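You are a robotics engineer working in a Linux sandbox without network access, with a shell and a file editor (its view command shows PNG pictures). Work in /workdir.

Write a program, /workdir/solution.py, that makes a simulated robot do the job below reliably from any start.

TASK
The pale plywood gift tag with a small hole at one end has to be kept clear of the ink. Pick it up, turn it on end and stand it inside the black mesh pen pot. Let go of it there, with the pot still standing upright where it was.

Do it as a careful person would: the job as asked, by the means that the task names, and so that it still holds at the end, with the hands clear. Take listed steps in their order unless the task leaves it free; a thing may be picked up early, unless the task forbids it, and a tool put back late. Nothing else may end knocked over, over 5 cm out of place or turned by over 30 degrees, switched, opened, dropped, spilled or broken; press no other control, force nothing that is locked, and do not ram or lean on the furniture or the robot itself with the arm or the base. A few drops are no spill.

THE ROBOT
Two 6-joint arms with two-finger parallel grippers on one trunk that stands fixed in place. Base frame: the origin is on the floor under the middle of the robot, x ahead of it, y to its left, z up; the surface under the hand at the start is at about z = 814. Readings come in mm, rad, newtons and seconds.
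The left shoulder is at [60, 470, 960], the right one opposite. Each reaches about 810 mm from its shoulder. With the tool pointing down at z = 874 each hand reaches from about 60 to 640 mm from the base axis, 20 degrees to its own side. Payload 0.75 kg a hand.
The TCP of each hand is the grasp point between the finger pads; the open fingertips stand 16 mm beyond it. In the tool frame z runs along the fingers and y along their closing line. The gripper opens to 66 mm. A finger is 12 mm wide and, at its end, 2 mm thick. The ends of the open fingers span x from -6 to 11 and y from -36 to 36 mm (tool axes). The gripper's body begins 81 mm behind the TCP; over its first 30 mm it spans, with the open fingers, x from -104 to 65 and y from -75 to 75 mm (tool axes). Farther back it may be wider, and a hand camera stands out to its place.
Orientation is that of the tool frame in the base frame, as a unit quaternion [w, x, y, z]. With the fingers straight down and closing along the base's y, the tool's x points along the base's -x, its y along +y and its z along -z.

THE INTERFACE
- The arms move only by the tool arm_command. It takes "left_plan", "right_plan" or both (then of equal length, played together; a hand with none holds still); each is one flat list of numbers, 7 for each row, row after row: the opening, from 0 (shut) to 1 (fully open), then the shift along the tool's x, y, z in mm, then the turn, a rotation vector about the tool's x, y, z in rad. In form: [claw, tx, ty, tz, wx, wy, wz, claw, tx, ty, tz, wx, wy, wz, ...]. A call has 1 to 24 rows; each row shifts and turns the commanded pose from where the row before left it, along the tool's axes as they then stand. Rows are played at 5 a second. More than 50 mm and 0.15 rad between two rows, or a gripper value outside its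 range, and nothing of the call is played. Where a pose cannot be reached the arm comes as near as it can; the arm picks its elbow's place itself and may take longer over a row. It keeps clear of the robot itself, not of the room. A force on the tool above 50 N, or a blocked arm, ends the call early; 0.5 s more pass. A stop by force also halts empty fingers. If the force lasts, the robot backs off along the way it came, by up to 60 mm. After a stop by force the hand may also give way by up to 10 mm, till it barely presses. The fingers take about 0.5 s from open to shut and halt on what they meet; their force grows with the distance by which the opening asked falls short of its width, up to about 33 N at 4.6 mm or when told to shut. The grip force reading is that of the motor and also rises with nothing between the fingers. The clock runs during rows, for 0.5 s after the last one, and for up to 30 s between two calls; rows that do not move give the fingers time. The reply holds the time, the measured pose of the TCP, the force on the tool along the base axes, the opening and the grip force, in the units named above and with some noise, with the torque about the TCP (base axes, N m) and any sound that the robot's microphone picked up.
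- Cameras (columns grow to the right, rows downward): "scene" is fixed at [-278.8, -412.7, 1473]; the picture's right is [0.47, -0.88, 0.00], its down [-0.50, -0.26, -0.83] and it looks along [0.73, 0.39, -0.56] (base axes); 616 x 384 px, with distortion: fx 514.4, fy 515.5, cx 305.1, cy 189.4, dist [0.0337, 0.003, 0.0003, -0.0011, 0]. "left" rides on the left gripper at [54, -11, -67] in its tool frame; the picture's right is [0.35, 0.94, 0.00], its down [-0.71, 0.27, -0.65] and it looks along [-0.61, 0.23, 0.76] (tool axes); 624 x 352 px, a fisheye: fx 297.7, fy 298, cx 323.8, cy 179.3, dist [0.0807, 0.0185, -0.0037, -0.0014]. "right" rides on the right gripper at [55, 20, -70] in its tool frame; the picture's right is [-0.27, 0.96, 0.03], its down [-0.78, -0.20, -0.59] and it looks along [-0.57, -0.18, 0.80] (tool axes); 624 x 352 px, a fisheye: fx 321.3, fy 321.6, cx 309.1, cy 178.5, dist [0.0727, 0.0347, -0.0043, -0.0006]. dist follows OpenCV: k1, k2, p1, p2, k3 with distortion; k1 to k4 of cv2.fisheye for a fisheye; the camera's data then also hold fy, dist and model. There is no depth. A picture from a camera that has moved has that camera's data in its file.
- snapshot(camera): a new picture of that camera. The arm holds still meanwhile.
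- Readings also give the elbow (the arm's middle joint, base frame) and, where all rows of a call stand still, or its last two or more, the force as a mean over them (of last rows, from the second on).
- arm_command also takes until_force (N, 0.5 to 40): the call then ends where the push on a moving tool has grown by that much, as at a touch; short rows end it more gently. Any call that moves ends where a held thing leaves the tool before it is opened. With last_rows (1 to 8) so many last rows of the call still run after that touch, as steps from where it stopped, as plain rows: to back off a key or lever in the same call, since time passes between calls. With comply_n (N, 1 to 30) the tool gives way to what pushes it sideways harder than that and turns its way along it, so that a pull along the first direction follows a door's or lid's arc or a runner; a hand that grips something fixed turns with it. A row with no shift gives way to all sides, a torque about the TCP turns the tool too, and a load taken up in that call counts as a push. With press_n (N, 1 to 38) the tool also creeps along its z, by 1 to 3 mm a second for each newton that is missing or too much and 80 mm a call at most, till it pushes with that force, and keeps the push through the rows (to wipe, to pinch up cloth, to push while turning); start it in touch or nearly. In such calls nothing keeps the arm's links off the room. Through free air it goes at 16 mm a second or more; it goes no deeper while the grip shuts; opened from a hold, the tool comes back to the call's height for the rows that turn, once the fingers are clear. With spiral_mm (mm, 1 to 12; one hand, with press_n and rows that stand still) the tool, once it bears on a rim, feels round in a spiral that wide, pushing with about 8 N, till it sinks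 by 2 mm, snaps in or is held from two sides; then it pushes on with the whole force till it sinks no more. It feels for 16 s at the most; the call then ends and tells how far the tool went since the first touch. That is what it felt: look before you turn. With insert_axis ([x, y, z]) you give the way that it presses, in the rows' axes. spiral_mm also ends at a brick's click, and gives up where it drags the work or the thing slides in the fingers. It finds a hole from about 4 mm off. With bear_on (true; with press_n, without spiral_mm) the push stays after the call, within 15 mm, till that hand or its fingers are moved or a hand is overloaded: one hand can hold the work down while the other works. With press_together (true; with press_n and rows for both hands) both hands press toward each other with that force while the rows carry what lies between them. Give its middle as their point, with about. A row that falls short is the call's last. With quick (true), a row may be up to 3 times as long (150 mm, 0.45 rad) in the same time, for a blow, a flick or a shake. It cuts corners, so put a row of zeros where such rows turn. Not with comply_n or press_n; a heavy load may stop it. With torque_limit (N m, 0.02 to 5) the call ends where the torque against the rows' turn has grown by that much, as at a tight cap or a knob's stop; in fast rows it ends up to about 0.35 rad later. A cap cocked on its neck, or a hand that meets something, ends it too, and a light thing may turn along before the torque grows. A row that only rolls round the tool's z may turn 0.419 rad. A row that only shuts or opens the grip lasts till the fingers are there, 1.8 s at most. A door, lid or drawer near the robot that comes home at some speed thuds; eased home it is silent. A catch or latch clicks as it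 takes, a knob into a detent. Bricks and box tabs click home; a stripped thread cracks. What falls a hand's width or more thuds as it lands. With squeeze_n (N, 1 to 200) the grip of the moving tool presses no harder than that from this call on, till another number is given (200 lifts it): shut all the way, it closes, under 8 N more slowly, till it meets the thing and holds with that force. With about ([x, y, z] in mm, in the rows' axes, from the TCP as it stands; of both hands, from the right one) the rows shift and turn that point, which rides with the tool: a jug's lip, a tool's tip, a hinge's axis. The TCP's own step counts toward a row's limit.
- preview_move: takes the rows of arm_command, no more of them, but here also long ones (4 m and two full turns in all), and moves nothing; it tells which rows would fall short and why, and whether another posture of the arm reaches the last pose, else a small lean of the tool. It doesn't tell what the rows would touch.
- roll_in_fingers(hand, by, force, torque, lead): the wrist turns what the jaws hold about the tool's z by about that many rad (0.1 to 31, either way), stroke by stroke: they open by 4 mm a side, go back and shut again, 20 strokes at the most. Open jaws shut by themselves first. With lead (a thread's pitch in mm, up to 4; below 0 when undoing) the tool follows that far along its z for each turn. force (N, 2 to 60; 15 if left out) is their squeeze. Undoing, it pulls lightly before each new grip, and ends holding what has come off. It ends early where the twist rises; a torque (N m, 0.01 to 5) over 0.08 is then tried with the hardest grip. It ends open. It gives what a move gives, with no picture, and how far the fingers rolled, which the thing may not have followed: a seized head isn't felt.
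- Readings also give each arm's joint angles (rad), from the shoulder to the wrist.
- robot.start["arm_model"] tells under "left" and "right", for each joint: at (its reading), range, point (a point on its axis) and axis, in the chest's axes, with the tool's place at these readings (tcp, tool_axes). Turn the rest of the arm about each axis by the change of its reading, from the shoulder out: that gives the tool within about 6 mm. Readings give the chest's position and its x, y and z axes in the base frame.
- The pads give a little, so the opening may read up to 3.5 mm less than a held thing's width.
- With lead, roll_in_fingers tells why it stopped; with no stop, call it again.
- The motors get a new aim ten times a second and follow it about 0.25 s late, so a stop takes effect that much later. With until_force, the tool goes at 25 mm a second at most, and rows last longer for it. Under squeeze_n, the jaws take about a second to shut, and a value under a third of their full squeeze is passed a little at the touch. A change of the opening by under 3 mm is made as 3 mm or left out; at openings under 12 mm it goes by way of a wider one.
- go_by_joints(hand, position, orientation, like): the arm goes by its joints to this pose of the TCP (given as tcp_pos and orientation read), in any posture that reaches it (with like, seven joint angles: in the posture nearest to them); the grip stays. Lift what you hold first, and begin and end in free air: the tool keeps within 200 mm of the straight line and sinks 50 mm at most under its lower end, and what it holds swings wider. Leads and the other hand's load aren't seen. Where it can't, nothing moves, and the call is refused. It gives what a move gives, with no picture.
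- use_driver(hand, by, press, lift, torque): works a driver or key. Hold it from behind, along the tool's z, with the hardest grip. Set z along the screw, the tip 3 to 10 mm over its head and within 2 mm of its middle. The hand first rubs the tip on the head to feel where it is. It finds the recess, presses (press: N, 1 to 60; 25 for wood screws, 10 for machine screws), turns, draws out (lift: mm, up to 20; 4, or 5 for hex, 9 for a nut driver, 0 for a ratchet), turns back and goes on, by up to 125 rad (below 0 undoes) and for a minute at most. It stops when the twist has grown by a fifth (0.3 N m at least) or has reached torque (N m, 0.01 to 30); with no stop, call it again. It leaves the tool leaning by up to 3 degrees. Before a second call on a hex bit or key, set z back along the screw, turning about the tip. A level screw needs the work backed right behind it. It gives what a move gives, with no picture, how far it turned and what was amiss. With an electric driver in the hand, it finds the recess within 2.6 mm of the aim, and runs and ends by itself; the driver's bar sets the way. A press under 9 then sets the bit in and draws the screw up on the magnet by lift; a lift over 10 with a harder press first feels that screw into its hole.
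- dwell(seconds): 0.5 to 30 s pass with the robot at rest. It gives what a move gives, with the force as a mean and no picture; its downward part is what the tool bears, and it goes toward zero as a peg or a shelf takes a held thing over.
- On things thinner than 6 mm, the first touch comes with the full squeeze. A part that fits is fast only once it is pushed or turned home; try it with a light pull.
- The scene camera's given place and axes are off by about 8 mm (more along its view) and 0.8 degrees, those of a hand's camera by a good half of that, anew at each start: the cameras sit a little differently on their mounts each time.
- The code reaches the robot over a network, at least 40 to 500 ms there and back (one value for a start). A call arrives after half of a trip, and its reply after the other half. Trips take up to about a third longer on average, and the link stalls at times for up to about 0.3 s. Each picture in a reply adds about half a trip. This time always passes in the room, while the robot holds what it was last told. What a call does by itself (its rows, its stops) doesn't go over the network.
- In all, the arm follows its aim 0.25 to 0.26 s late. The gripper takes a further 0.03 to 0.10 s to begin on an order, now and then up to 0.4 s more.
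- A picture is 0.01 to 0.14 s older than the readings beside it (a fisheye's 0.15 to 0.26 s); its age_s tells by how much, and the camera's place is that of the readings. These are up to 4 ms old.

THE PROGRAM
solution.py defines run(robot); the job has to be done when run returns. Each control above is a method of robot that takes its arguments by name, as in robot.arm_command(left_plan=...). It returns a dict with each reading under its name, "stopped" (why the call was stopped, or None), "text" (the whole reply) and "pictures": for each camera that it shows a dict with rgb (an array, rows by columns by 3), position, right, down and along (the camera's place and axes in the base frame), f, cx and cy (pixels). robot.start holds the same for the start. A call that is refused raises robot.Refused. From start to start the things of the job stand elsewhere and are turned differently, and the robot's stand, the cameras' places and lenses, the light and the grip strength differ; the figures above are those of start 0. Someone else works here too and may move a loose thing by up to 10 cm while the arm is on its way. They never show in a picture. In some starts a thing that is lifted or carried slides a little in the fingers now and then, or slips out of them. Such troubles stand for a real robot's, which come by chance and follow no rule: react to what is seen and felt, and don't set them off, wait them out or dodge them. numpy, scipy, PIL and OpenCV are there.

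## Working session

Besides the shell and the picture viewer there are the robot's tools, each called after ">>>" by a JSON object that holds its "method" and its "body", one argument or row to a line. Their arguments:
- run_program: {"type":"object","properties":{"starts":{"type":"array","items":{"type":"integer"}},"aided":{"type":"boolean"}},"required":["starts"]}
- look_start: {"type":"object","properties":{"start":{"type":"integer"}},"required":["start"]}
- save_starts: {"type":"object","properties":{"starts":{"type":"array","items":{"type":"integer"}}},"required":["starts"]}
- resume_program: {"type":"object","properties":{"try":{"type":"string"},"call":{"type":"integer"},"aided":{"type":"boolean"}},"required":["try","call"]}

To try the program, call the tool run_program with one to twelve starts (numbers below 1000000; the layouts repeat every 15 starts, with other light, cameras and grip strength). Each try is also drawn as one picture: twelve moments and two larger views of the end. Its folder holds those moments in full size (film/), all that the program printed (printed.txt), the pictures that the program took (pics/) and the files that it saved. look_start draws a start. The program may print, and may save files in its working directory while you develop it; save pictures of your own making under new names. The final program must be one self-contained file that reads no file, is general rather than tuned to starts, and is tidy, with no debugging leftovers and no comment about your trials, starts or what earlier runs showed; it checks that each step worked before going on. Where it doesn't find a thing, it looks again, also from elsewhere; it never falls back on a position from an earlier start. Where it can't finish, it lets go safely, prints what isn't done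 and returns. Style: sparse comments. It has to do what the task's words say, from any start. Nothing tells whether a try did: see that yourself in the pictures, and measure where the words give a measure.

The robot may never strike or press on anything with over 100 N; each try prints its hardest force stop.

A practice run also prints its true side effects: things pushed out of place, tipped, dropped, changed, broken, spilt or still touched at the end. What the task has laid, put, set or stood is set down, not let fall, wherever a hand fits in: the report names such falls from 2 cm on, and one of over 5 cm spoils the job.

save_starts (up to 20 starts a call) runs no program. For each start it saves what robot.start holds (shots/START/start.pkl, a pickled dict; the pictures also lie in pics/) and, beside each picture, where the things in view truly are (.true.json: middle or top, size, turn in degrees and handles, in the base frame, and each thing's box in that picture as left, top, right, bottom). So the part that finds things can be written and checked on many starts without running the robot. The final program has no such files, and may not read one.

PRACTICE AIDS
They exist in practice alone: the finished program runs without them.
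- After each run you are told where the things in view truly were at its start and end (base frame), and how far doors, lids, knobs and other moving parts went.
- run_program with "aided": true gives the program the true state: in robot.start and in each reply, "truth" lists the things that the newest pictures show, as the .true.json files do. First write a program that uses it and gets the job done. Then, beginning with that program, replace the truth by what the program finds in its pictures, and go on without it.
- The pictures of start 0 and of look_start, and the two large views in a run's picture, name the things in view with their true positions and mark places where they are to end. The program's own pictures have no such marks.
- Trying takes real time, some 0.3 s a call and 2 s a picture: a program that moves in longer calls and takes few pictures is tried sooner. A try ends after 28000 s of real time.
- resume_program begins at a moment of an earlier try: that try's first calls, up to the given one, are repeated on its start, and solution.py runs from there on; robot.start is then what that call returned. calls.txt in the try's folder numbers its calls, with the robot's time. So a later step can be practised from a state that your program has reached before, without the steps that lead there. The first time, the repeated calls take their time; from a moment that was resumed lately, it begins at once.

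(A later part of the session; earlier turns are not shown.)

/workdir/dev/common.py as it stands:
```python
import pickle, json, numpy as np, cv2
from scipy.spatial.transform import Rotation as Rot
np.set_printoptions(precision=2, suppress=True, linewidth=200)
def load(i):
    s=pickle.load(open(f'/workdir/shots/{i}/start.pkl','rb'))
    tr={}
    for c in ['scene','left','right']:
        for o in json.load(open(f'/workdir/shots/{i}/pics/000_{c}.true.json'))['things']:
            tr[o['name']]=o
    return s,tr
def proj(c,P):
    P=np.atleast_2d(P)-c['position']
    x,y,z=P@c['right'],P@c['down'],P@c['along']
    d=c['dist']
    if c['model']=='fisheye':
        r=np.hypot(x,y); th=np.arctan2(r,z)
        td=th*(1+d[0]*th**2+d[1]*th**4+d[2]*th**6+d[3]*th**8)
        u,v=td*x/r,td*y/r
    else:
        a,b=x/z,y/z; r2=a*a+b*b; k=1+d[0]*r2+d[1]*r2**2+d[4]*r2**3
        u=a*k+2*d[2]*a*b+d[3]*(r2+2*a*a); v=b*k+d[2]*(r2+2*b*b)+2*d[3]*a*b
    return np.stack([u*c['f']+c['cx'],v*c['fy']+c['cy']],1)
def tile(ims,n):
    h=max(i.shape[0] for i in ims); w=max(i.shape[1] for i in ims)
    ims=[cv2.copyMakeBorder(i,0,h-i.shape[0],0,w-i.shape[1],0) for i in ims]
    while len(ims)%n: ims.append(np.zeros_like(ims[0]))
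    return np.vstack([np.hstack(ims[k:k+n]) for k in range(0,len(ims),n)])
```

>>> {"method": "run_program", "body": {
  "starts": [5],
  "aided": true
}}

```text
start 5: the program ran to its end; ended at 51 s after 68 calls; force stops 0; side effects: none; picture: runs/002_start5/film.png
truly, at the start (base frame, mm): plywood gift tag middle [428.0, 41.0, 726.0], turned 156.0 degrees; pen pot middle [434.0, -177.0, 771.0], turned -48.0 degrees; long acrylic block middle [546.0, -297.0, 736.0], turned -59.0 degrees; poppy field cling stamp middle [546.0, -297.0, 726.0], turned 121.0 degrees; stamp cleaner spray trigger middle [464.0, -574.0, 896.0], turned to -0.0 degrees (shut 0.0, open 20.0); wooden heart stamp middle [509.0, 198.0, 735.0], turned -59.0 degrees; stamp scrub pad middle [587.0, -473.0, 732.0], turned -63.0 degrees
truly, at the end (base frame, mm): plywood gift tag middle [422.0, 49.0, 726.0], turned 157.0 degrees; pen pot middle [434.0, -177.0, 771.0], turned -48.0 degrees; wooden heart stamp middle [509.0, 198.0, 735.0], turned -59.0 degrees; grid paper middle [707.0, 74.0, 728.0], its own corners [[592.0, 290.0, 728.0], [556.0, -119.0, 728.0], [821.0, -142.0, 728.0], [857.0, 267.0, 728.0]], 100% lying open; long acrylic block middle [546.0, -297.0, 736.0], turned -59.0 degrees; black cutting mat middle [765.0, 65.0, 726.0], turned -95.0 degrees; poppy field cling stamp middle [546.0, -297.0, 726.0], turned 121.0 degrees; black ink pad middle [764.0, -70.0, 736.0], turned -73.0 degrees; wheat ear cling stamp middle [718.0, 276.0, 731.0], turned 6.0 degrees; stamp cleaner spray trigger middle [464.0, -574.0, 896.0], turned to -0.0 degrees (shut 0.0, open 20.0); poppy stamp case lid middle [782.0, 260.0, 741.0], turned to -0.0 degrees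 (shut 0.0, open 184.0); poppy stamp case middle [782.0, 263.0, 734.0], turned -84.0 degrees; stamp scrub pad middle [587.0, -473.0, 732.0], turned -63.0 degrees
truly, parts that move: stamp cleaner spray trigger turns from 0 (shut) to 20 (open) degrees: -0 at the start, -0 to -0 on the way, -0 at the end; poppy stamp case lid turns from 0 (shut) to 184 (open) degrees: -0 at the start, -0 to -0 on the way, -0 at the end
own t 35.9 cmd [428.  41. 763.] err [ 2.2 -1.7  7.7] [-0.27 -0.18  0.23] F [-1.3, 1.2, 4.4] [0.37, 0.22, -0.03] gap 65.9 0.0 None [] 0.84
down t 37.1 cmd [428.  41. 759.] err [ 2.4 -2.   7.3] [-0.3  -0.29  0.23] F [0.4, -0.5, 5.3] [0.4, 0.22, -0.05] gap 65.9 0.0 None [] 0.87
down t 38.3 cmd [428.  41. 755.] err [ 2.4 -2.   6.6] [-0.27 -0.18  0.23] F [-1.5, 2.6, 4.8] [0.37, 0.22, -0.06] gap 65.9 0.0 None [] 1.09
down t 39.5 cmd [428.  41. 751.] err [ 2.4 -2.   6.9] [-0.27 -0.18  0.23] F [-0.6, 0.6, 5.4] [0.38, 0.19, -0.05] gap 65.9 0.0 None [] 0.84
down t 40.9 cmd [428.  41. 747.] err [ 2.1 -1.7  7.1] [-0.27 -0.18  0.23] F [-1.0, 2.9, 5.1] [0.39, 0.19, -0.02] gap 65.9 0.0 None [] 0.83
down t 42.3 cmd [428.  41. 743.] err [ 1.4 -0.9  5.6] [-0.11  0.02  0.23] F [-9.0, 11.3, 5.3] [0.36, 0.22, -0.06] gap 65.9 0.0 None [] 0.89
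down t 43.7 cmd [428.  41. 739.] err [ 1.3 -0.8  5.6] [0.   0.   0.23] F [-8.1, 10.8, 5.6] [0.4, 0.24, -0.05] gap 65.9 0.0 None [] 0.93
down t 45.1 cmd [428.  41. 735.] err [ 1.3 -1.2  7.7] [-0.14 -0.09  0.23] F [-7.7, 10.0, 8.9] [0.33, 0.27, -0.12] gap 65.7 0.2 None [] 0.97
down t 46.5 cmd [428.  41. 731.] err [ 1.4 -1.4 11.6] [-0.25 -0.06 -0.01] F [-14.1, 19.1, 12.4] [0.25, 0.45, -0.13] gap 65.4 0.1 None [] 1.07
t: 46.5
left_tcp_pos: [429.4, 39.6, 742.6]
left_orientation: [0.001, 0.208, 0.978, -0.002]
left_force: [-14.1, 19.1, 12.4]
left_mean force: [-14.79, 18.75, 12.14]
left_ft_torque: [0.25, 0.45, -0.13]
left_finger_gap: 65.4
left_grasp_force: 0.1
left_joint angles: [0.86, 1.049, 0.0, 0.915, 0.002, 1.175, 0.44]
left_elbow: [248.9, 249.9, 1058.0]
right_tcp_pos: [369.8, -194.7, 1003.2]
right_orientation: [-0.006, -0.001, 1.0, -0.005]
right_force: [-4.8, -3.2, -3.8]
right_mean force: [-4.62, -4.15, -3.11]
right_ft_torque: [0.25, -0.24, 0.03]
right_finger_gap: 65.9
right_grasp_force: 0.1
right_joint angles: [0.726, 0.208, 0.0, 1.492, 0.0, 1.459, 0.723]
right_elbow: [150.0, -389.9, 1240.9]
left joints allow a turn about the tool's z of: [3.491, -2.618]
chest position: [-0.1, 0.2, 960.1]
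chest axes: [[1.0, 0.0, 0.0002], [0.0, 1.0, -0.0001], [-0.0002, 0.0001, 1.0]]
shut t 48.4 cmd [428.  41. 731.] err [ 1.9 -4.7 11.4] [-0.93 -0.51 -0.35] F [9.3, -9.5, 11.6] [0.49, 0.54, -0.09] gap 56.0 21.8 None [] 2.3
lift t 50.7 cmd [428.  41. 791.] err [ -5.1   3.5 -20.6] [ 1.39  1.58 -0.01] F [-4.3, 4.1, -0.8] [-0.16, -0.11, -0.02] gap 0.0 17.6 stopped in row 4 (left hand): the held thing left the tool; the commanded pose is now the measured one [] 2.57
```

```bash
cd /workdir/runs/002_start5; ls . pics; grep -v '^right\|^chest\|^left_\|^\[{' printed.txt | cut -c1-220 | head -60
```

```text
.:
calls.txt
film
film.png
log.pkl
pics
printed.txt
solution.py

pics:
000_left.json
000_left.png
000_right.json
000_right.png
000_scene.json
000_scene.png
002_left.json
002_left.png
004_left.json
004_left.png
006_left.json
006_left.png
009_left.json
009_left.png
018_left.json
018_left.png
025_left.json
025_left.png
031_left.json
031_left.png
038_left.json
038_left.png
045_left.json
045_left.png
052_left.json
052_left.png
059_left.json
059_left.png
061_left.json
061_left.png
064_left.json
064_left.png
066_left.json
066_left.png
068_left.json
068_left.png
070_left.json
070_left.png
071_scene.json
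071_scene.png
073_left.json
073_left.png
075_left.json
075_left.png
076_scene.json
076_scene.png
['Refused', 'start']
h200 t 1.8 cmd [428.  41. 926.] err [-2.4 -1.   5.1] [-0.14 -0.09  0.23] F [-19.2, 21.4, -5.3] [-0.26, -0.29, 0.05] gap 65.9 0.1 None [] 1.27
t: 1.8
left joints allow a turn about the tool's z of: [3.491, -2.618]
dict_keys(['stopped', 'text', 't', 'left_tcp_pos', 'left_orientation', 'left_force', 'left_ft_torque', 'left_finger_gap', 'left_grasp_force', 'left_joint angles', 'left_elbow', 'right_tcp_pos', 'right_orientation', 'righ
taken
dict_keys(['stopped', 'text', 'taken', 'truth', 'pictures'])
h120 t 3.0 cmd [428.  41. 846.] err [ 0.4 -4.2 10.3] [-0.3  -0.29  0.1 ] F [1.4, -2.7, 4.9] [0.28, 0.17, -0.01] gap 65.9 0.1 None [] 0.82
h70 t 4.2 cmd [428.  41. 796.] err [ 1.2 -5.1  8.9] [-0.41 -0.26  0.1 ] F [2.6, -3.2, 5.5] [0.3, 0.2, 0.02] gap 65.9 0.1 None [] 0.72
h45 t 5.2 cmd [428.  41. 771.] err [ 1.1 -4.9  8.6] [-0.3  -0.29  0.1 ] F [1.6, -1.7, 4.9] [0.34, 0.22, 0.02] gap 65.9 0.1 None [] 0.7
zero t 6.2 cmd [428.  41. 771.] err [ 1.2 -5.   8.2] [-0.41 -0.26  0.1 ] F [1.7, -4.0, 6.1] [0.37, 0.21, -0.01] gap 65.9 0.0 None [] 0.6
zero t 7.6 cmd [428.  41. 771.] err [ 1.2 -5.   8.2] [-0.3  -0.29  0.1 ] F [1.8, -4.0, 5.0] [0.34, 0.19, 0.03] gap 65.9 0.0 None [] 0.89
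[1, 0, 0] t 8.4 cmd [430.  41. 771.] err [-1.3 -4.   5.4] [-0.14 -0.09  0.1 ] F [-8.4, 8.7, 4.7] [0.18, 0.09, 0.02] gap 65.9 0.1 None [] 0.6
[1, 0, 0] t 9.2 cmd [432.  41. 771.] err [-1.4 -2.9  4.7] [-0.14 -0.09  0.1 ] F [-17.6, 19.6, 2.9] [-0.26, -0.35, 0.02] gap 65.9 0.1 None [] 0.62
[1, 0, 0] t 10.0 cmd [434.  41. 771.] err [-0.9 -3.3  4.4] [-0.25 -0.06  0.23] F [-16.4, 18.9, 3.0] [-0.24, -0.35, 0.03] gap 65.9 0.1 None [] 0.63
[1, 0, 0] t 10.8 cmd [436.  41. 771.] err [-0.9 -3.6  4.6] [-0.14 -0.09  0.23] F [-17.2, 19.0, 3.0] [-0.26, -0.35, 0.02] gap 65.9 0.0 None [] 0.63
[1, 0, 0] t 11.6 cmd [438.  41. 771.] err [-1.2 -3.4  4.9] [-0.25 -0.06  0.1 ] F [-17.4, 20.0, 3.0] [-0.25, -0.31, 0.0] gap 65.9 0.2 None [] 0.93
[-1, 0, 0] t 12.7 cmd [436.  41. 771.] err [ 0.9 -3.5  4.8] [-0.25 -0.06  0.1 ] F [3.8, -4.8, 2.2] [0.19, 0.02, -0.05] gap 65.9 0.0 None [] 0.59
[-1, 0, 0] t 13.5 cmd [434.  41. 771.] err [ 0.7 -1.1  0.9] [0.16 0.2  0.1 ] F [8.3, -7.8, 1.2] [0.38, 0.27, -0.05] gap 65.9 0.0 None [] 0.6
[-1, 0, 0] t 14.3 cmd [432.  41. 771.] err [ 0.9  0.8 -3.2] [0.46 0.49 0.1 ] F [10.4, -11.4, 0.2] [0.35, 0.23, -0.05] gap 65.9 0.1 None [] 0.58
[-1, 0, 0] t 15.2 cmd [430.  41. 771.] err [-0.3  1.8 -7.1] [0.75 0.78 0.21] F [13.7, -14.2, -1.8] [0.33, 0.22, -0.08] gap 65.9 0.1 None [] 0.63
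[-1, 0, 0] t 16.0 cmd [428.  41. 771.] err [ -0.6   2.7 -10. ] [1.02 0.95 0.21] F [14.5, -16.8, -3.2] [0.35, 0.21, -0.04] gap 65.9 0.1 None [] 0.64
[0, 1, 0] t 17.0 cmd [428.  43. 771.] err [ -2.4   2.  -13.3] [1.27 1.02 0.1 ] F [16.2, -18.6, -5.0] [0.32, 0.2, -0.02] gap 65.9 0.0 None [] 0.67
[0, 1, 0] t 17.8 cmd [428.  45. 771.] err [ -4.6   2.6 -17.5] [1.61 1.53 0.21] F [18.1, -22.4, -7.3] [0.37, 0.23, -0.01] gap 65.9 0.0 None [] 0.64
[0, 1, 0] t 18.6 cmd [428.  47. 771.] err [ -5.3   2.5 -17.2] [1.61 1.53 0.21] F [18.2, -21.8, -7.1] [0.36, 0.23, -0.03] gap 65.9 0.1 None [] 0.62
[0, 1, 0] t 19.4 cmd [428.  49. 771.] err [ -5.6   1.4 -17.7] [1.61 1.53 0.21] F [18.1, -21.3, -7.6] [0.39, 0.2, 0.01] gap 65.9 0.1 None [] 0.61
[0, 1, 0] t 20.2 cmd [428.  51. 771.] err [ -5.4   1.8 -17.4] [1.48 1.44 0.21] F [17.0, -21.8, -7.5] [0.34, 0.22, 0.0] gap 65.9 0.1 None [] 0.62
[0, -1, 0] t 21.2 cmd [428.  49. 771.] err [ -5.6   4.  -17. ] [1.48 1.44 0.21] F [-1.8, 0.6, -6.8] [-0.16, -0.26, -0.01] gap 65.9 0.1 None [] 0.63
[0, -1, 0] t 22.0 cmd [428.  47. 771.] err [ -3.2   3.2 -12.8] [1.16 1.04 0.1 ] F [-5.7, 5.9, -5.2] [-0.26, -0.29, -0.06] gap 65.9 0.1 None [] 0.89
[0, -1, 0] t 22.8 cmd [428.  45. 771.] err [-1.4  2.9 -8.8] [0.75 0.78 0.21] F [-7.6, 10.1, -2.6] [-0.26, -0.32, -0.06] gap 65.9 0.1 None [] 0.59
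[0, -1, 0] t 23.7 cmd [428.  43. 771.] err [-0.8  2.2 -5.8] [0.59 0.58 0.21] F [-10.5, 11.1, -1.2] [-0.27, -0.3, -0.09] gap 65.9 0.1 None [] 0.68
[0, -1, 0] t 24.5 cmd [428.  41. 771.] err [ 0.3  1.2 -1.3] [0.16 0.2  0.23] F [-12.5, 16.1, 0.4] [-0.29, -0.31, -0.05] gap 65.9 0.1 None [] 0.59
[0, 0, 1] t 25.5 cmd [428.  41. 773.] err [ 0.3  0.7 -2.2] [0.3  0.29 0.21] F [-11.9, 14.4, -0.3] [-0.3, -0.34, -0.08] gap 65.9 0.1 None [] 0.64
[0, 0, 1] t 26.5 cmd [428.  41. 775.] err [-0.1  1.1 -4.2] [0.43 0.38 0.21] F [-7.9, 11.2, 0.2] [-0.31, -0.37, -0.05] gap 65.9 0.1 None [] 0.73
[0, 0, 1] t 27.3 cmd [428.  41. 777.] err [-0.2  1.3 -5.6] [0.57 0.47 0.21] F [-9.8, 13.1, -1.7] [-0.3, -0.35, -0.09] gap 65.9 0.0 None [] 0.86
[0, 0, 1] t 28.1 cmd [428.  41. 779.] err [-0.2  1.2 -6.6] [0.57 0.47 0.21] F [1.9, -1.7, -1.5] [-0.17, -0.24, -0.06] gap 65.9 0.1 None [] 0.58
[0, 0, 1] t 29.0 cmd [428.  41. 781.] err [-0.6  1.7 -8.6] [0.59 0.58 0.21] F [-1.1, 2.5, -2.9] [-0.24, -0.34, -0.01] gap 65.9 0.0 None [] 0.6
[0, 0, -1] t 30.1 cmd [428.  41. 779.] err [-0.6  1.7 -6.6] [0.59 0.58 0.21] F [-6.4, 7.9, -1.7] [-0.23, -0.31, -0.03] gap 65.9 0.1 None [] 0.66
[0, 0, -1] t 30.9 cmd [428.  41. 777.] err [-0.6  1.7 -4.6] [0.59 0.58 0.21] F [-4.8, 6.4, -0.6] [0.09, -0.04, -0.08] gap 65.9 0.0 None [] 0.56
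[0, 0, -1] t 31.7 cmd [428.  41. 775.] err [-0.6  1.7 -2.6] [0.59 0.58 0.21] F [-2.8, 4.3, 1.0] [0.38, 0.24, -0.06] gap 65.9 0.1 None [] 0.55
[0, 0, -1] t 32.5 cmd [428.  41. 773.] err [-0.1  1.1 -0.6] [0.46 0.49 0.21] F [-4.4, 5.4, 2.0] [0.31, 0.23, -0.06] gap 65.9 0.1 None [] 0.88
[0, 0, -1] t 33.3 cmd [428.  41. 771.] err [0.6 0.1 1.2] [0.3  0.29 0.21] F [-1.6, 1.9, 2.3] [0.36, 0.23, -0.05] gap 65.9 0.1 None [] 0.62
down t 34.7 cmd [428.  41. 767.] err [ 1.5 -0.9  5.4] [-0.11  0.02  0.23] F [-2.6, 3.3, 3.8] [0.32, 0.23, -0.04] gap 65.9 0.1 None [] 0.9
down t 35.9 cmd [428.  41. 763.] err [ 2.2 -1.7  7.7] [-0.27 -0.18  0.23] F [-1.3, 1.2, 4.4] [0.37, 0.22, -0.03] gap 65.9 0.0 None [] 0.84
down t 37.1 cmd [428.  41. 759.] err [ 2.4 -2.   7.3] [-0.3  -0.29  0.23] F [0.4, -0.5, 5.3] [0.4, 0.22, -0.05] gap 65.9 0.0 None [] 0.87
down t 38.3 cmd [428.  41. 755.] err [ 2.4 -2.   6.6] [-0.27 -0.18  0.23] F [-1.5, 2.6, 4.8] [0.37, 0.22, -0.06] gap 65.9 0.0 None [] 1.09
down t 39.5 cmd [428.  41. 751.] err [ 2.4 -2.   6.9] [-0.27 -0.18  0.23] F [-0.6, 0.6, 5.4] [0.38, 0.19, -0.05] gap 65.9 0.0 None [] 0.84
down t 40.9 cmd [428.  41. 747.] err [ 2.1 -1.7  7.1] [-0.27 -0.18  0.23] F [-1.0, 2.9, 5.1] [0.39, 0.19, -0.02] gap 65.9 0.0 None [] 0.83
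down t 42.3 cmd [428.  41. 743.] err [ 1.4 -0.9  5.6] [-0.11  0.02  0.23] F [-9.0, 11.3, 5.3] [0.36, 0.22, -0.06] gap 65.9 0.0 None [] 0.89
down t 43.7 cmd [428.  41. 739.] err [ 1.3 -0.8  5.6] [0.   0.   0.23] F [-8.1, 10.8, 5.6] [0.4, 0.24, -0.05] gap 65.9 0.0 None [] 0.93
down t 45.1 cmd [428.  41. 735.] err [ 1.3 -1.2  7.7] [-0.14 -0.09  0.23] F [-7.7, 10.0, 8.9] [0.33, 0.27, -0.12] gap 65.7 0.2 None [] 0.97
down t 46.5 cmd [428.  41. 731.] err [ 1.4 -1.4 11.6] [-0.25 -0.06 -0.01] F [-14.1, 19.1, 12.4] [0.25, 0.45, -0.13] gap 65.4 0.1 None [] 1.07
t: 46.5
left joints allow a turn about the tool's z of: [3.491, -2.618]
shut t 48.4 cmd [428.  41. 731.] err [ 1.9 -4.7 11.4] [-0.93 -0.51 -0.35] F [9.3, -9.5, 11.6] [0.49, 0.54, -0.09] gap 56.0 21.8 None [] 2.3
lift t 50.7 cmd [428.  41. 791.] err [ -5.1   3.5 -20.6] [ 1.39  1.58 -0.01] F [-4.3, 4.1, -0.8] [-0.16, -0.11, -0.02] gap 0.0 17.6 stopped in row 4 (left hand): the held thing left the tool; the commanded pose is now th
```

```bash
cd /workdir/dev; cat > sheet.py <<'EOF'
from common import *
import sys,glob
d=glob.glob(f'/workdir/runs/{int(sys.argv[1]):03d}_*')[0]
L=pickle.load(open(d+'/log.pkl','rb'))
sel=[int(x) for x in sys.argv[2].split(',')] if len(sys.argv)>2 and sys.argv[2]!='all' else range(len(L))
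K=float(sys.argv[3]) if len(sys.argv)>3 else 0.75
out=[]
for i in sel:
    lab,c,r=L[i][:3]
    im=cv2.resize(r['pictures'][c]['rgb'][:,:,::-1],None,fx=K,fy=K,interpolation=cv2.INTER_AREA if K<1 else cv2.INTER_CUBIC)
    cv2.putText(im,f'{i} {lab} {c}',(5,18),0,0.55,(0,0,255),2); out.append(im)
cv2.imwrite('/workdir/pics/sheet.png',tile(out,min(len(out),max(1,int(3.01/K)))))
EOF
python3 sheet.py 2 0,1,2,3,10,12,13,15,16,17,18,19
```

```text
(no output)
```

View /workdir/pics/sheet.png

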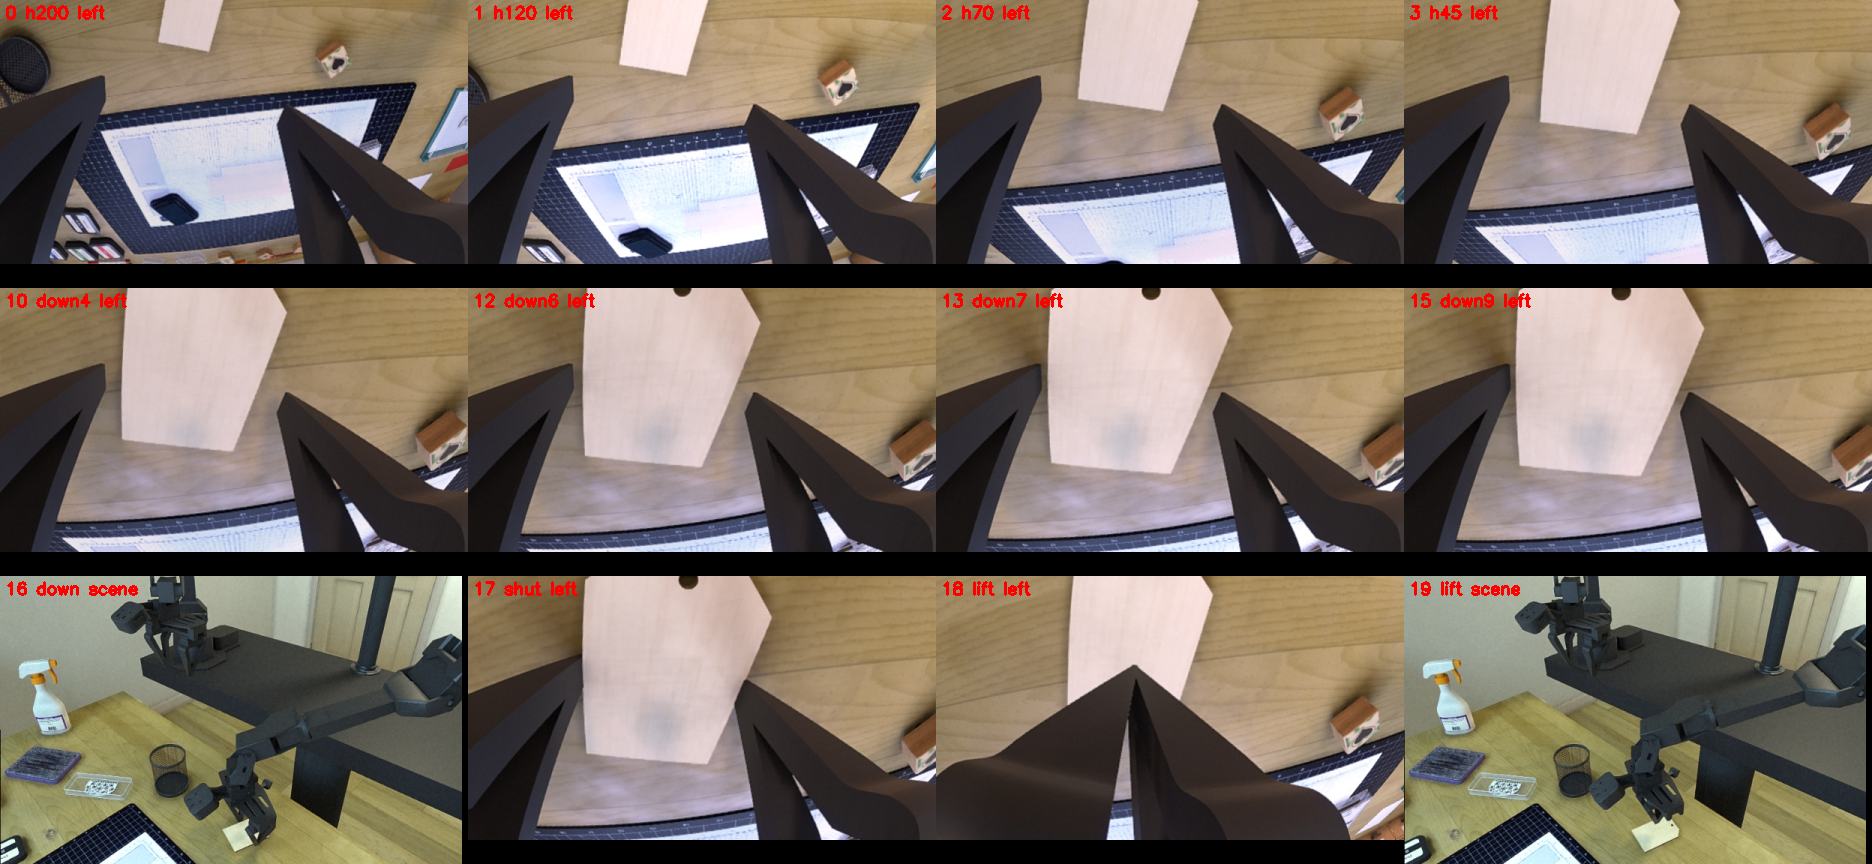

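```bash
cd /workdir/dev; cat > shape.py <<'EOF'
from common import *
from scipy.optimize import least_squares
from scipy.ndimage import map_coordinates, gaussian_filter
def outline(sh,n=14):
    L,ca,cb,hx,hr=sh; W=60
    C=np.array([[-L/2,-W/2],[L/2-ca,-W/2],[L/2,-W/2+cb],[L/2,W/2-cb],[L/2-ca,W/2],[-L/2,W/2]])
    P=[];T=[]
    for k,(a,b) in enumerate(zip(C,np.roll(C,-1,0))):
        m=[24,6,10,6,24,18][k]; e=2.5/np.linalg.norm(b-a)
        for t in np.linspace(e,1-e,m): P.append(a+(b-a)*t); T.append((b-a)/np.linalg.norm(b-a))
    for a in np.linspace(0,2*np.pi,12,endpoint=False):
        P.append([hx+hr*np.cos(a),hr*np.sin(a)]); T.append([np.sin(a),-np.cos(a)])
    return np.c_[np.array(P),np.zeros(len(P))],np.c_[np.array(T),np.zeros(len(P))]
def fit(c,p,R,s,sh,free=False,ranges=(25,15,8,4,3,3),flat=False):
    g=gaussian_filter(c['rgb'][:,:,2].astype(float),0.7)
    x=np.r_[p,0,0,0,sh]; x0=x.copy()
    def pts(x):
        P,T=outline(x[6:]); Rm=Rot.from_rotvec(x[3:6]).as_matrix()@R
        return x[:3]+s*P@Rm.T, T@Rm.T, np.cross(T,[0,0,1])@Rm.T
    for rg in ranges:
        P,T,N=pts(x); u=proj(c,P); t=proj(c,P+T*.1)-u; n=np.c_[t[:,1],-t[:,0]]; n/=np.linalg.norm(n,axis=1)[:,None]
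        n*=np.sign(((proj(c,P+N*.1)-u)*n).sum(1))[:,None]
        d=np.arange(-rg-1,rg+1.01,.25); S=u[:,None]+d[None,:,None]*n[:,None]
        v=map_coordinates(g,[S[...,1],S[...,0]],order=3,mode='nearest')
        gr=v[:,:-8]-v[:,8:]; k=gr.argmax(1); I=np.arange(len(u)); q=u+d[k+4][:,None]*n
        out=q+3*n; vo=map_coordinates(c['rgb'].max(2),[out[:,1],out[:,0]],order=1)
        ok=(gr.max(1)>8)&(q[:,0]>3)&(q[:,1]>3)&(q[:,0]<g.shape[1]-4)&(q[:,1]<g.shape[0]-4)&((vo>60)|(I>=len(u)-12))
        if rg>4: ok[-12:]=False
        def res(x):
            return np.r_[((proj(c,pts(x)[0][ok])-q[ok])*n[ok]).sum(1),(x[6:]-x0[6:])*(0.01 if free and rg<=4 else 1000),x[3:5]*(1e4 if flat else 100 if rg>8 else 1)]
        o=least_squares(res,x,loss='soft_l1',f_scale=max(.3,rg/10),x_scale='jac'); x=o.x
    return x[:3],Rot.from_rotvec(x[3:6]).as_matrix()@R,x[6:],np.median(abs(o.fun[:ok.sum()])),ok.sum()
if __name__=='__main__':
    A=[]
    for i,cn in [(i,'scene') for i in range(20)]+[(2,'left'),(5,'left'),(7,'left'),(11,'right'),(5,'right')]:
        s,tr=load(i); t=tr['plywood gift tag']
        r=fit(s['pictures'][cn],np.array(t['centre'])+[0,0,2],Rot.from_euler('z',t['yaw'],degrees=True).as_matrix(),(t['size'][0]+t['size'][1])/150,[90,12,12,37,2.5],True,flat=True)
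        if r[3]<.3: A.append(r[2])
    print(len(A),np.median(A,0),np.std(A,0)); sh=np.median(A,0)
    L=pickle.load(open('/workdir/runs/002_start5/log.pkl','rb'))
    for lab,cn,r,rd in L:
        if cn!='left': continue
        t=[t for t in r['truth'] if 'tag' in t['name']][0]
        R=Rot.from_euler('z',t['yaw'],degrees=True).as_matrix(); p0=np.array(t['centre'])+[0,0,2]
        p,Rm,_,e,n=fit(r['pictures'][cn],p0,R,.953,sh)
        q=rd['left_orientation']; Rt=Rot.from_quat([*q[1:],q[0]]).as_matrix()
        print(lab,'dp',p-p0,'rot(tool axes)',Rt.T@np.degrees(Rot.from_matrix(Rm@R.T).as_rotvec()),'in tool',Rt.T@(p-rd['left_tcp_pos']),round(e,2),n)
EOF
python3 shape.py
```

```text
25 [89.89 12.11 13.94 37.86  2.5 ] [0.75 0.27 0.19 0.31 0.14]
h200 dp [-6.45 -9.71  6.66] rot(tool axes) [3.03 0.33 2.25] in tool [  0.66  -9.29 196.45] 0.08 50
h120 dp [-7.55 -5.44  3.44] rot(tool axes) [ 3.31 -0.02  1.58] in tool [  7.61  -4.02 124.82] 0.06 56
h70 dp [-5.77 -3.59  6.41] rot(tool axes) [3.1  0.25 1.28] in tool [ 7.48 -1.11 70.44] 0.03 62
h45 dp [-5.44 -1.85  5.84] rot(tool axes) [3.02 0.07 1.18] in tool [ 7.52  0.26 45.71] 0.02 65
[1, 0, 0] dp [-4.75 -1.89  8.91] rot(tool axes) [2.76 0.38 1.11] in tool [13.11 -3.98 38.97] 0.02 62
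[-1, 0, 0] dp [-5.26 -1.64  8.44] rot(tool axes) [2.92 0.37 1.21] in tool [ 1.96 -6.09 24.56] 0.23 77
[0, 1, 0] dp [-4.75 -0.94  9.9 ] rot(tool axes) [2.98 0.08 1.09] in tool [ -6.25 -11.6   15.35] 0.15 92
[0, -1, 0] dp [-4.64 -3.07 10.52] rot(tool axes) [3.15 0.08 1.15] in tool [ 2.66 -5.94 31.18] 0.2 71
[0, 0, 1] dp [-4.92 -2.04  9.02] rot(tool axes) [3.17 0.33 1.21] in tool [ 1.97 -5.36 35.38] 0.04 73
[0, 0, -1] dp [-5.04 -1.69  9.02] rot(tool axes) [3.06 0.14 1.15] in tool [ 4.2  -4.01 35.2 ] 0.04 68
down4 dp [-4.69 -1.09  9.16] rot(tool axes) [2.97 0.1  1.1 ] in tool [ 6.95 -1.96 20.71] 0.22 68
down5 dp [-4.46 -0.78  9.03] rot(tool axes) [2.98 0.05 1.06] in tool [ 6.46 -1.75 17.05] 0.08 69
down6 dp [-4.31 -0.73  8.96] rot(tool axes) [3.   0.29 1.09] in tool [ 5.3  -2.12 11.64] 0.21 76
down7 dp [-4.19 -0.56  8.93] rot(tool axes) [2.93 0.3  1.08] in tool [ 5.12 -2.    7.67] 0.23 77
down8 dp [-4.06 -0.45  8.97] rot(tool axes) [2.96 0.35 1.07] in tool [ 5.22 -1.47  5.72] 0.23 77
down9 dp [-4.   -0.4   8.67] rot(tool axes) [2.94 0.35 1.06] in tool [ 5.36 -1.26  5.92] 0.23 77
shut dp [-4.1   0.32  7.98] rot(tool axes) [3.04 0.37 1.01] in tool [ 5.47 -0.16  5.35] 0.22 68
lift dp [-5.23 -2.28  8.53] rot(tool axes) [-0.01  0.46  0.43] in tool [ 5.31 -0.83 34.07] 0.01 42
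```

```bash
cd /workdir/dev; cat > v2.py <<'EOF'
from common import *
out=[]
def tool(s,h):
    q=s[h+'_orientation']; return np.array(s[h+'_tcp_pos']),Rot.from_quat([*q[1:],q[0]]).as_matrix()
for i,h in [(1,'left'),(9,'left'),(7,'right'),(11,'right')]:
    s,tr=load(i); c=s['pictures'][h]; p,R=tool(s,h); K=4
    im=(255*(c['rgb'][:,:,::-1]/255.)**.55).astype(np.uint8)
    im=cv2.resize(im,None,fx=K,fy=K,interpolation=cv2.INTER_CUBIC)
    for sg in (-1,1):
        for P in [[0,33*sg,0],[0,33*sg,16],[6,33*sg,0],[-6,33*sg,0]]:
            u=(proj(c,p+R@P)[0]+.5)*K; cv2.circle(im,(int(u[0]),int(u[1])),3,(0,255,0),-1)
        u=proj(c,p+R@[0,35*sg,4])[0]*K
        out.append(cv2.getRectSubPix(im,(400,400),(float(u[0]),float(u[1]))))
cv2.imwrite('/workdir/pics/v1.png',tile(out,4))
EOF
python3 v2.py
```

```text
(no output)
```

View /workdir/pics/v1.png

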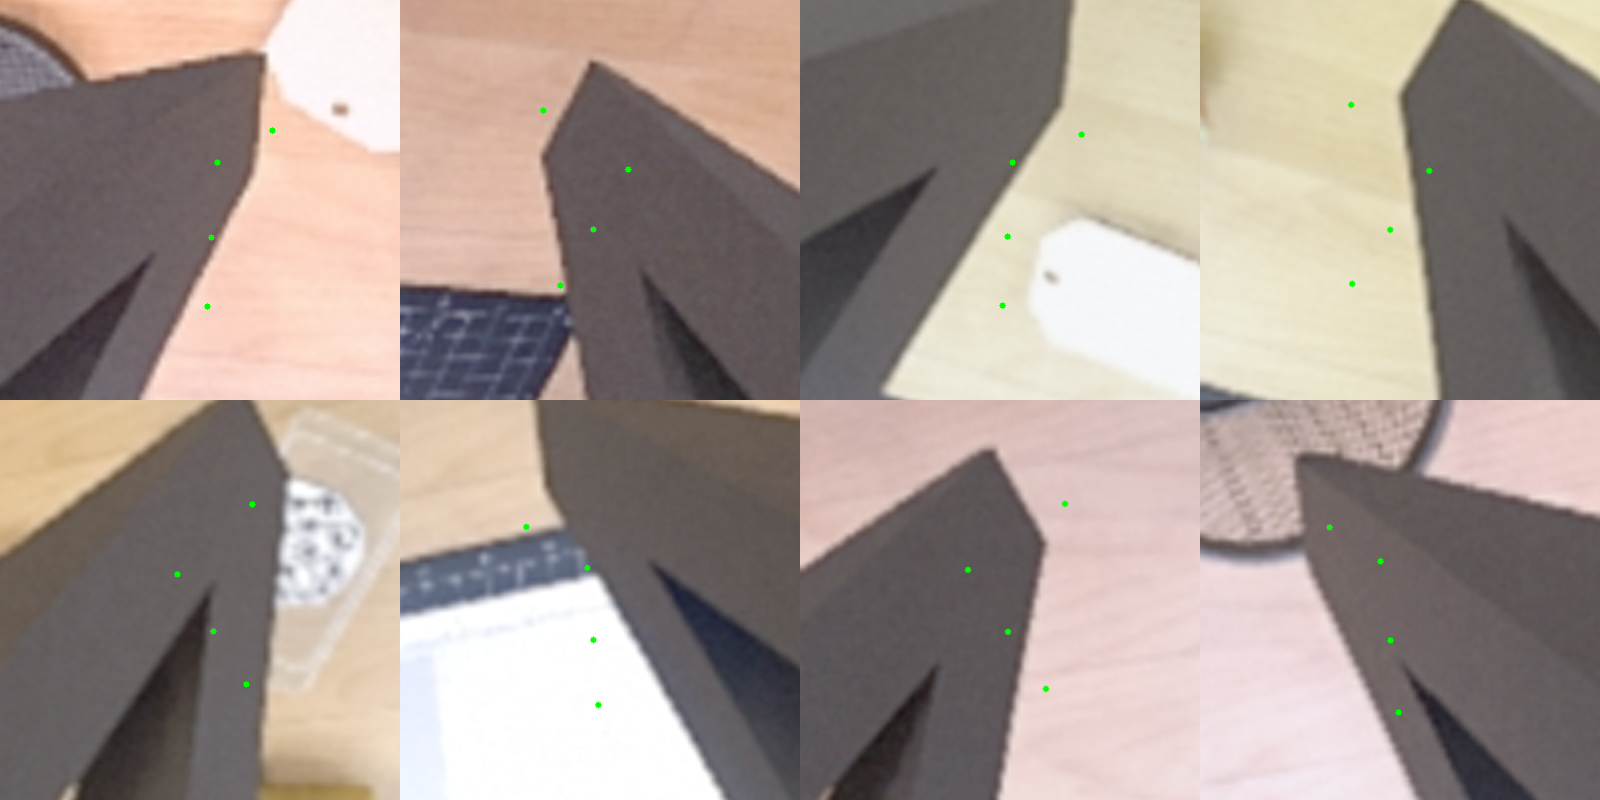

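>>> {"method": "save_starts", "body": {
  "starts": [20,21,22,23,24,25,26,27,28,29,30,31,32,33,34,35,36,37,38,39]
}}

```text
shots/20: start.pkl, pics/000_scene.true.json, pics/000_right.true.json, pics/000_left.true.json
shots/21: start.pkl, pics/000_scene.true.json, pics/000_right.true.json, pics/000_left.true.json
shots/22: start.pkl, pics/000_scene.true.json, pics/000_right.true.json, pics/000_left.true.json
shots/23: start.pkl, pics/000_scene.true.json, pics/000_right.true.json, pics/000_left.true.json
shots/24: start.pkl, pics/000_scene.true.json, pics/000_right.true.json, pics/000_left.true.json
shots/25: start.pkl, pics/000_scene.true.json, pics/000_right.true.json, pics/000_left.true.json
shots/26: start.pkl, pics/000_scene.true.json, pics/000_right.true.json, pics/000_left.true.json
shots/27: start.pkl, pics/000_scene.true.json, pics/000_right.true.json, pics/000_left.true.json
shots/28: start.pkl, pics/000_scene.true.json, pics/000_right.true.json, pics/000_left.true.json
shots/29: start.pkl, pics/000_scene.true.json, pics/000_right.true.json, pics/000_left.true.json
shots/30: start.pkl, pics/000_scene.true.json, pics/000_right.true.json, pics/000_left.true.json
shots/31: start.pkl, pics/000_scene.true.json, pics/000_right.true.json, pics/000_left.true.json
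shots/32: start.pkl, pics/000_scene.true.json, pics/000_right.true.json, pics/000_left.true.json
shots/33: start.pkl, pics/000_scene.true.json, pics/000_right.true.json, pics/000_left.true.json
shots/34: start.pkl, pics/000_scene.true.json, pics/000_right.true.json, pics/000_left.true.json
shots/35: start.pkl, pics/000_scene.true.json, pics/000_right.true.json, pics/000_left.true.json
shots/36: start.pkl, pics/000_scene.true.json, pics/000_right.true.json, pics/000_left.true.json
shots/37: start.pkl, pics/000_scene.true.json, pics/000_right.true.json, pics/000_left.true.json
shots/38: start.pkl, pics/000_scene.true.json, pics/000_right.true.json, pics/000_left.true.json
shots/39: start.pkl, pics/000_scene.true.json, pics/000_right.true.json, pics/000_left.true.json
```

>>> {"method": "save_starts", "body": {
  "starts": [40,41,42,43,44,45,46,47,48,49,50,51,52,53,54,55,56,57,58,59]
}}

```text
shots/40: start.pkl, pics/000_scene.true.json, pics/000_right.true.json, pics/000_left.true.json
shots/41: start.pkl, pics/000_scene.true.json, pics/000_right.true.json, pics/000_left.true.json
shots/42: start.pkl, pics/000_scene.true.json, pics/000_right.true.json, pics/000_left.true.json
shots/43: start.pkl, pics/000_scene.true.json, pics/000_right.true.json, pics/000_left.true.json
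shots/44: start.pkl, pics/000_scene.true.json, pics/000_right.true.json, pics/000_left.true.json
shots/45: start.pkl, pics/000_scene.true.json, pics/000_right.true.json, pics/000_left.true.json
shots/46: start.pkl, pics/000_scene.true.json, pics/000_right.true.json, pics/000_left.true.json
shots/47: start.pkl, pics/000_scene.true.json, pics/000_right.true.json, pics/000_left.true.json
shots/48: start.pkl, pics/000_scene.true.json, pics/000_right.true.json, pics/000_left.true.json
shots/49: start.pkl, pics/000_scene.true.json, pics/000_right.true.json, pics/000_left.true.json
shots/50: start.pkl, pics/000_scene.true.json, pics/000_right.true.json, pics/000_left.true.json
shots/51: start.pkl, pics/000_scene.true.json, pics/000_right.true.json, pics/000_left.true.json
shots/52: start.pkl, pics/000_scene.true.json, pics/000_right.true.json, pics/000_left.true.json
shots/53: start.pkl, pics/000_scene.true.json, pics/000_right.true.json, pics/000_left.true.json
shots/54: start.pkl, pics/000_scene.true.json, pics/000_right.true.json, pics/000_left.true.json
shots/55: start.pkl, pics/000_scene.true.json, pics/000_right.true.json, pics/000_left.true.json
shots/56: start.pkl, pics/000_scene.true.json, pics/000_right.true.json, pics/000_left.true.json
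shots/57: start.pkl, pics/000_scene.true.json, pics/000_right.true.json, pics/000_left.true.json
shots/58: start.pkl, pics/000_scene.true.json, pics/000_right.true.json, pics/000_left.true.json
shots/59: start.pkl, pics/000_scene.true.json, pics/000_right.true.json, pics/000_left.true.json
```

>>> {"method": "save_starts", "body": {
  "starts": [60,61,62,63,64,65,66,67,68,69,70,71,72,73,74,75,76,77,78,79]
}}

```text
shots/60: start.pkl, pics/000_scene.true.json, pics/000_right.true.json, pics/000_left.true.json
shots/61: start.pkl, pics/000_scene.true.json, pics/000_right.true.json, pics/000_left.true.json
shots/62: start.pkl, pics/000_scene.true.json, pics/000_right.true.json, pics/000_left.true.json
shots/63: start.pkl, pics/000_scene.true.json, pics/000_right.true.json, pics/000_left.true.json
shots/64: start.pkl, pics/000_scene.true.json, pics/000_right.true.json, pics/000_left.true.json
shots/65: start.pkl, pics/000_scene.true.json, pics/000_right.true.json, pics/000_left.true.json
shots/66: start.pkl, pics/000_scene.true.json, pics/000_right.true.json, pics/000_left.true.json
shots/67: start.pkl, pics/000_scene.true.json, pics/000_right.true.json, pics/000_left.true.json
shots/68: start.pkl, pics/000_scene.true.json, pics/000_right.true.json, pics/000_left.true.json
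shots/69: start.pkl, pics/000_scene.true.json, pics/000_right.true.json, pics/000_left.true.json
shots/70: start.pkl, pics/000_scene.true.json, pics/000_right.true.json, pics/000_left.true.json
shots/71: start.pkl, pics/000_scene.true.json, pics/000_right.true.json, pics/000_left.true.json
shots/72: start.pkl, pics/000_scene.true.json, pics/000_right.true.json, pics/000_left.true.json
shots/73: start.pkl, pics/000_scene.true.json, pics/000_right.true.json, pics/000_left.true.json
shots/74: start.pkl, pics/000_scene.true.json, pics/000_right.true.json, pics/000_left.true.json
shots/75: start.pkl, pics/000_scene.true.json, pics/000_right.true.json, pics/000_left.true.json
shots/76: start.pkl, pics/000_scene.true.json, pics/000_right.true.json, pics/000_left.true.json
shots/77: start.pkl, pics/000_scene.true.json, pics/000_right.true.json, pics/000_left.true.json
shots/78: start.pkl, pics/000_scene.true.json, pics/000_right.true.json, pics/000_left.true.json
shots/79: start.pkl, pics/000_scene.true.json, pics/000_right.true.json, pics/000_left.true.json
```

>>> {"method": "save_starts", "body": {
  "starts": [80,81,82,83,84,85,86,87,88,89,90,91,92,93,94,95,96,97,98,99]
}}

```text
shots/80: start.pkl, pics/000_scene.true.json, pics/000_right.true.json, pics/000_left.true.json
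shots/81: start.pkl, pics/000_scene.true.json, pics/000_right.true.json, pics/000_left.true.json
shots/82: start.pkl, pics/000_scene.true.json, pics/000_right.true.json, pics/000_left.true.json
shots/83: start.pkl, pics/000_scene.true.json, pics/000_right.true.json, pics/000_left.true.json
shots/84: start.pkl, pics/000_scene.true.json, pics/000_right.true.json, pics/000_left.true.json
shots/85: start.pkl, pics/000_scene.true.json, pics/000_right.true.json, pics/000_left.true.json
shots/86: start.pkl, pics/000_scene.true.json, pics/000_right.true.json, pics/000_left.true.json
shots/87: start.pkl, pics/000_scene.true.json, pics/000_right.true.json, pics/000_left.true.json
shots/88: start.pkl, pics/000_scene.true.json, pics/000_right.true.json, pics/000_left.true.json
shots/89: start.pkl, pics/000_scene.true.json, pics/000_right.true.json, pics/000_left.true.json
shots/90: start.pkl, pics/000_scene.true.json, pics/000_right.true.json, pics/000_left.true.json
shots/91: start.pkl, pics/000_scene.true.json, pics/000_right.true.json, pics/000_left.true.json
shots/92: start.pkl, pics/000_scene.true.json, pics/000_right.true.json, pics/000_left.true.json
shots/93: start.pkl, pics/000_scene.true.json, pics/000_right.true.json, pics/000_left.true.json
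shots/94: start.pkl, pics/000_scene.true.json, pics/000_right.true.json, pics/000_left.true.json
shots/95: start.pkl, pics/000_scene.true.json, pics/000_right.true.json, pics/000_left.true.json
shots/96: start.pkl, pics/000_scene.true.json, pics/000_right.true.json, pics/000_left.true.json
shots/97: start.pkl, pics/000_scene.true.json, pics/000_right.true.json, pics/000_left.true.json
shots/98: start.pkl, pics/000_scene.true.json, pics/000_right.true.json, pics/000_left.true.json
shots/99: start.pkl, pics/000_scene.true.json, pics/000_right.true.json, pics/000_left.true.json
```

```bash
cd /workdir/dev; cat > fing.py <<'EOF'
from common import *
from scipy.optimize import least_squares
from scipy.ndimage import map_coordinates, gaussian_filter
import sys
def toolcam(s,h):
    q=s[h+'_orientation']; p=np.array(s[h+'_tcp_pos']); R=Rot.from_quat([*q[1:],q[0]]).as_matrix()
    c=dict(s['pictures'][h]); c['position']=R.T@(c['position']-p)
    for k in ('right','down','along'): c[k]=R.T@c[k]
    return c
def moved(c,x):
    c=dict(c); c['position']=c['position']+x[:3]; R=Rot.from_rotvec(x[3:6]).as_matrix()
    for k in ('right','down','along'): c[k]=R@c[k]
    return c
def corners(m):
    return np.array([[m[0],m[1],-14],[m[2],m[3],m[4]],[m[2],33,m[4]],[m[5],33,16],[m[6],m[7],-30]])
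def model(m):
    C=corners(m); P=[];T=[]
    for sg in (-1,1):
        for a,b,n,e0,e1 in ((0,1,14,0,.92),(2,3,8,.2,.8),(3,4,16,.06,1)):
            for t in np.linspace(e0,e1,n):
                P.append((C[a]+(C[b]-C[a])*t)*[1,sg,1]); T.append((C[b]-C[a])*[1,sg,1]*-sg)
    T=np.array(T); return np.array(P),T/np.linalg.norm(T,axis=1)[:,None]
def normals(c,P,T):
    u=proj(c,P); t=proj(c,P+T*.1)-u; n=np.c_[t[:,1],-t[:,0]]; return u,n/np.linalg.norm(n,axis=1)[:,None]
def fitcam(c,m,x=None):
    g=gaussian_filter(c['rgb'].astype(float).mean(2),.7); P,T=model(m)
    if x is None:
        G=np.stack(np.meshgrid(*[np.arange(-12,12.1,1.5)]*3),-1).reshape(-1,3)
        u,n=normals(c,P,T); U=proj(c,(P[None]-G[:,None]).reshape(-1,3)).reshape(len(G),-1,2)
        lg=np.log(g+10); f=lambda S: map_coordinates(lg,[S[...,1],S[...,0]],order=1,mode='nearest')
        sc=np.clip(f(U+4*n)-f(U-4*n),-.2,.5).mean(1); x=np.r_[G[sc.argmax()],0,0,0]
    for rg in (6,3,2):
        u,n=normals(moved(c,x),P,T); d=np.arange(-rg-1,rg+1.01,.125); S=u[:,None]+d[None,:,None]*n[:,None]
        v=map_coordinates(g,[S[...,1],S[...,0]],order=3,mode='nearest'); gr=v[:,16:]-v[:,:-16]
        q=u+d[gr.argmax(1)+8][:,None]*n; ok=gr.max(1)>15
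        o=least_squares(lambda x:np.r_[((proj(moved(c,x),P[ok])-q[ok])*n[ok]).sum(1)/.5,x[:3]/3,x[3:]/.005],x,loss='soft_l1',x_scale='jac'); x=o.x
    return x,ok,q,n,np.median(abs(o.fun[:-6]))*.5
if __name__=='__main__':
    c=toolcam(load(1)[0],'left'); obs=[]
    for sg,pp in ((-1,[(0,102),(250,50),(265,55),(254,175),(140,400)]),(1,[(400,190),(204,66),(192,61),(141,157),(186,400)])):
        obs.append(proj(c,np.array([0,35*sg,4.]))[0]+(np.array(pp)-200)/4-.5)
    m0=np.array([12,45,10,35,16,0,-6,34.])
    def r0(z):
        cc=moved(c,np.r_[z[:3],0,0,0]); out=[z[:3]/5,(z[3:]-m0)/[3,9,.1,1,.1,9,9,.5]]
        for sg,o in zip((-1,1),obs):
            u=proj(cc,corners(z[3:])*[1,sg,1]); out.append((u[1:4]-o[1:4]).ravel())
            for a,b in ((0,1),(4,3)):
                t=u[a]-u[b]; t/=np.linalg.norm(t); out.append([t[0]*(o[a]-u[b])[1]-t[1]*(o[a]-u[b])[0]])
        return np.concatenate(out)
    o=least_squares(r0,np.r_[0,0,0,m0]); print(o.x,o.cost); m=o.x[3:]
    cams=[toolcam(load(i)[0],h) for i in range(100) for h in ('left','right')]
    F=[fitcam(c,m) for c in cams]
    for it in range(3):
        H=np.diag(1/np.array([3,9,3,2,.5,3,5,1.])**2); gv=H@(m0-m)
        for c,(x,ok,q,n,e) in zip(cams,F):
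            if e>.6: continue
            f=lambda z:np.r_[((proj(moved(c,z[:6]),model(z[6:])[0][ok])-q[ok])*n[ok]).sum(1)/.7,z[:3]/3,z[3:6]/.005]
            z=np.r_[x,m]; r=f(z); J=np.stack([(f(z+1e-5*e_)-r)/1e-5 for e_ in np.eye(14)],1); w=1/(1+r**2); w[-6:]=1
            A=J.T@(J*w[:,None]); b=-J.T@(w*r); K=A[6:,:6]@np.linalg.inv(A[:6,:6]); H+=A[6:,6:]-K@A[:6,6:]; gv+=b[6:]-K@b[:6]
        m=m+np.linalg.solve(H,gv); F=[fitcam(c,m,f[0]) for c,f in zip(cams,F)]
        X=np.array([f[0] for f in F]); X[:,3:]*=57.3
        print(m,'\n',X[::2].mean(0),X[1::2].mean(0),X.std(0),abs(X).max(0),np.percentile([f[4] for f in F],[50,90,99,100]),np.percentile([f[1].sum() for f in F],[0,5,50]))
    print(F[10][0])
EOF
time python3 fing.py
```

```text
[ 1.76  0.58  4.   14.67 51.4  10.   34.16 15.99 -0.29 -9.67 34.52] 8.920825774381628
[ 14.58  48.97   8.69  35.75  15.88  -0.87 -18.36  38.07] 
 [ 0.1  -1.43  0.9  -0.34  0.01 -0.15] [-0.22 -0.31  0.49  0.13 -0.06  0.03] [3.83 2.91 4.31 0.37 0.28 0.34] [14.04  9.62 10.61  1.09  1.36  1.98] [0.12 0.14 0.45 0.74] [53. 59. 71.]
[ 15.14  47.8    9.01  35.17  15.91  -0.73 -17.14  37.46] 
 [ 0.21 -1.04  0.84 -0.13  0.03 -0.11] [-0.12 -0.7   0.36 -0.1  -0.02 -0.  ] [3.73 2.8  4.33 0.33 0.29 0.31] [13.5   8.73 10.57  2.08  1.13  2.04] [0.12 0.14 0.4  0.61] [49.   58.95 72.  ]
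[ 15.13  47.83   9.02  35.15  15.91  -0.73 -17.13  37.46] 
 [ 0.22 -1.04  0.83 -0.13  0.03 -0.1 ] [-0.13 -0.72  0.36 -0.11 -0.02 -0.01] [3.72 2.79 4.33 0.32 0.28 0.31] [13.51  8.72 10.57  2.1   1.12  2.06] [0.12 0.13 0.43 0.45] [49.   58.95 71.5 ]
[-2.55 -0.03  7.45 -0.01  0.    0.  ]
real	0m42.690s
user	0m56.576s
sys	0m2.198s
```

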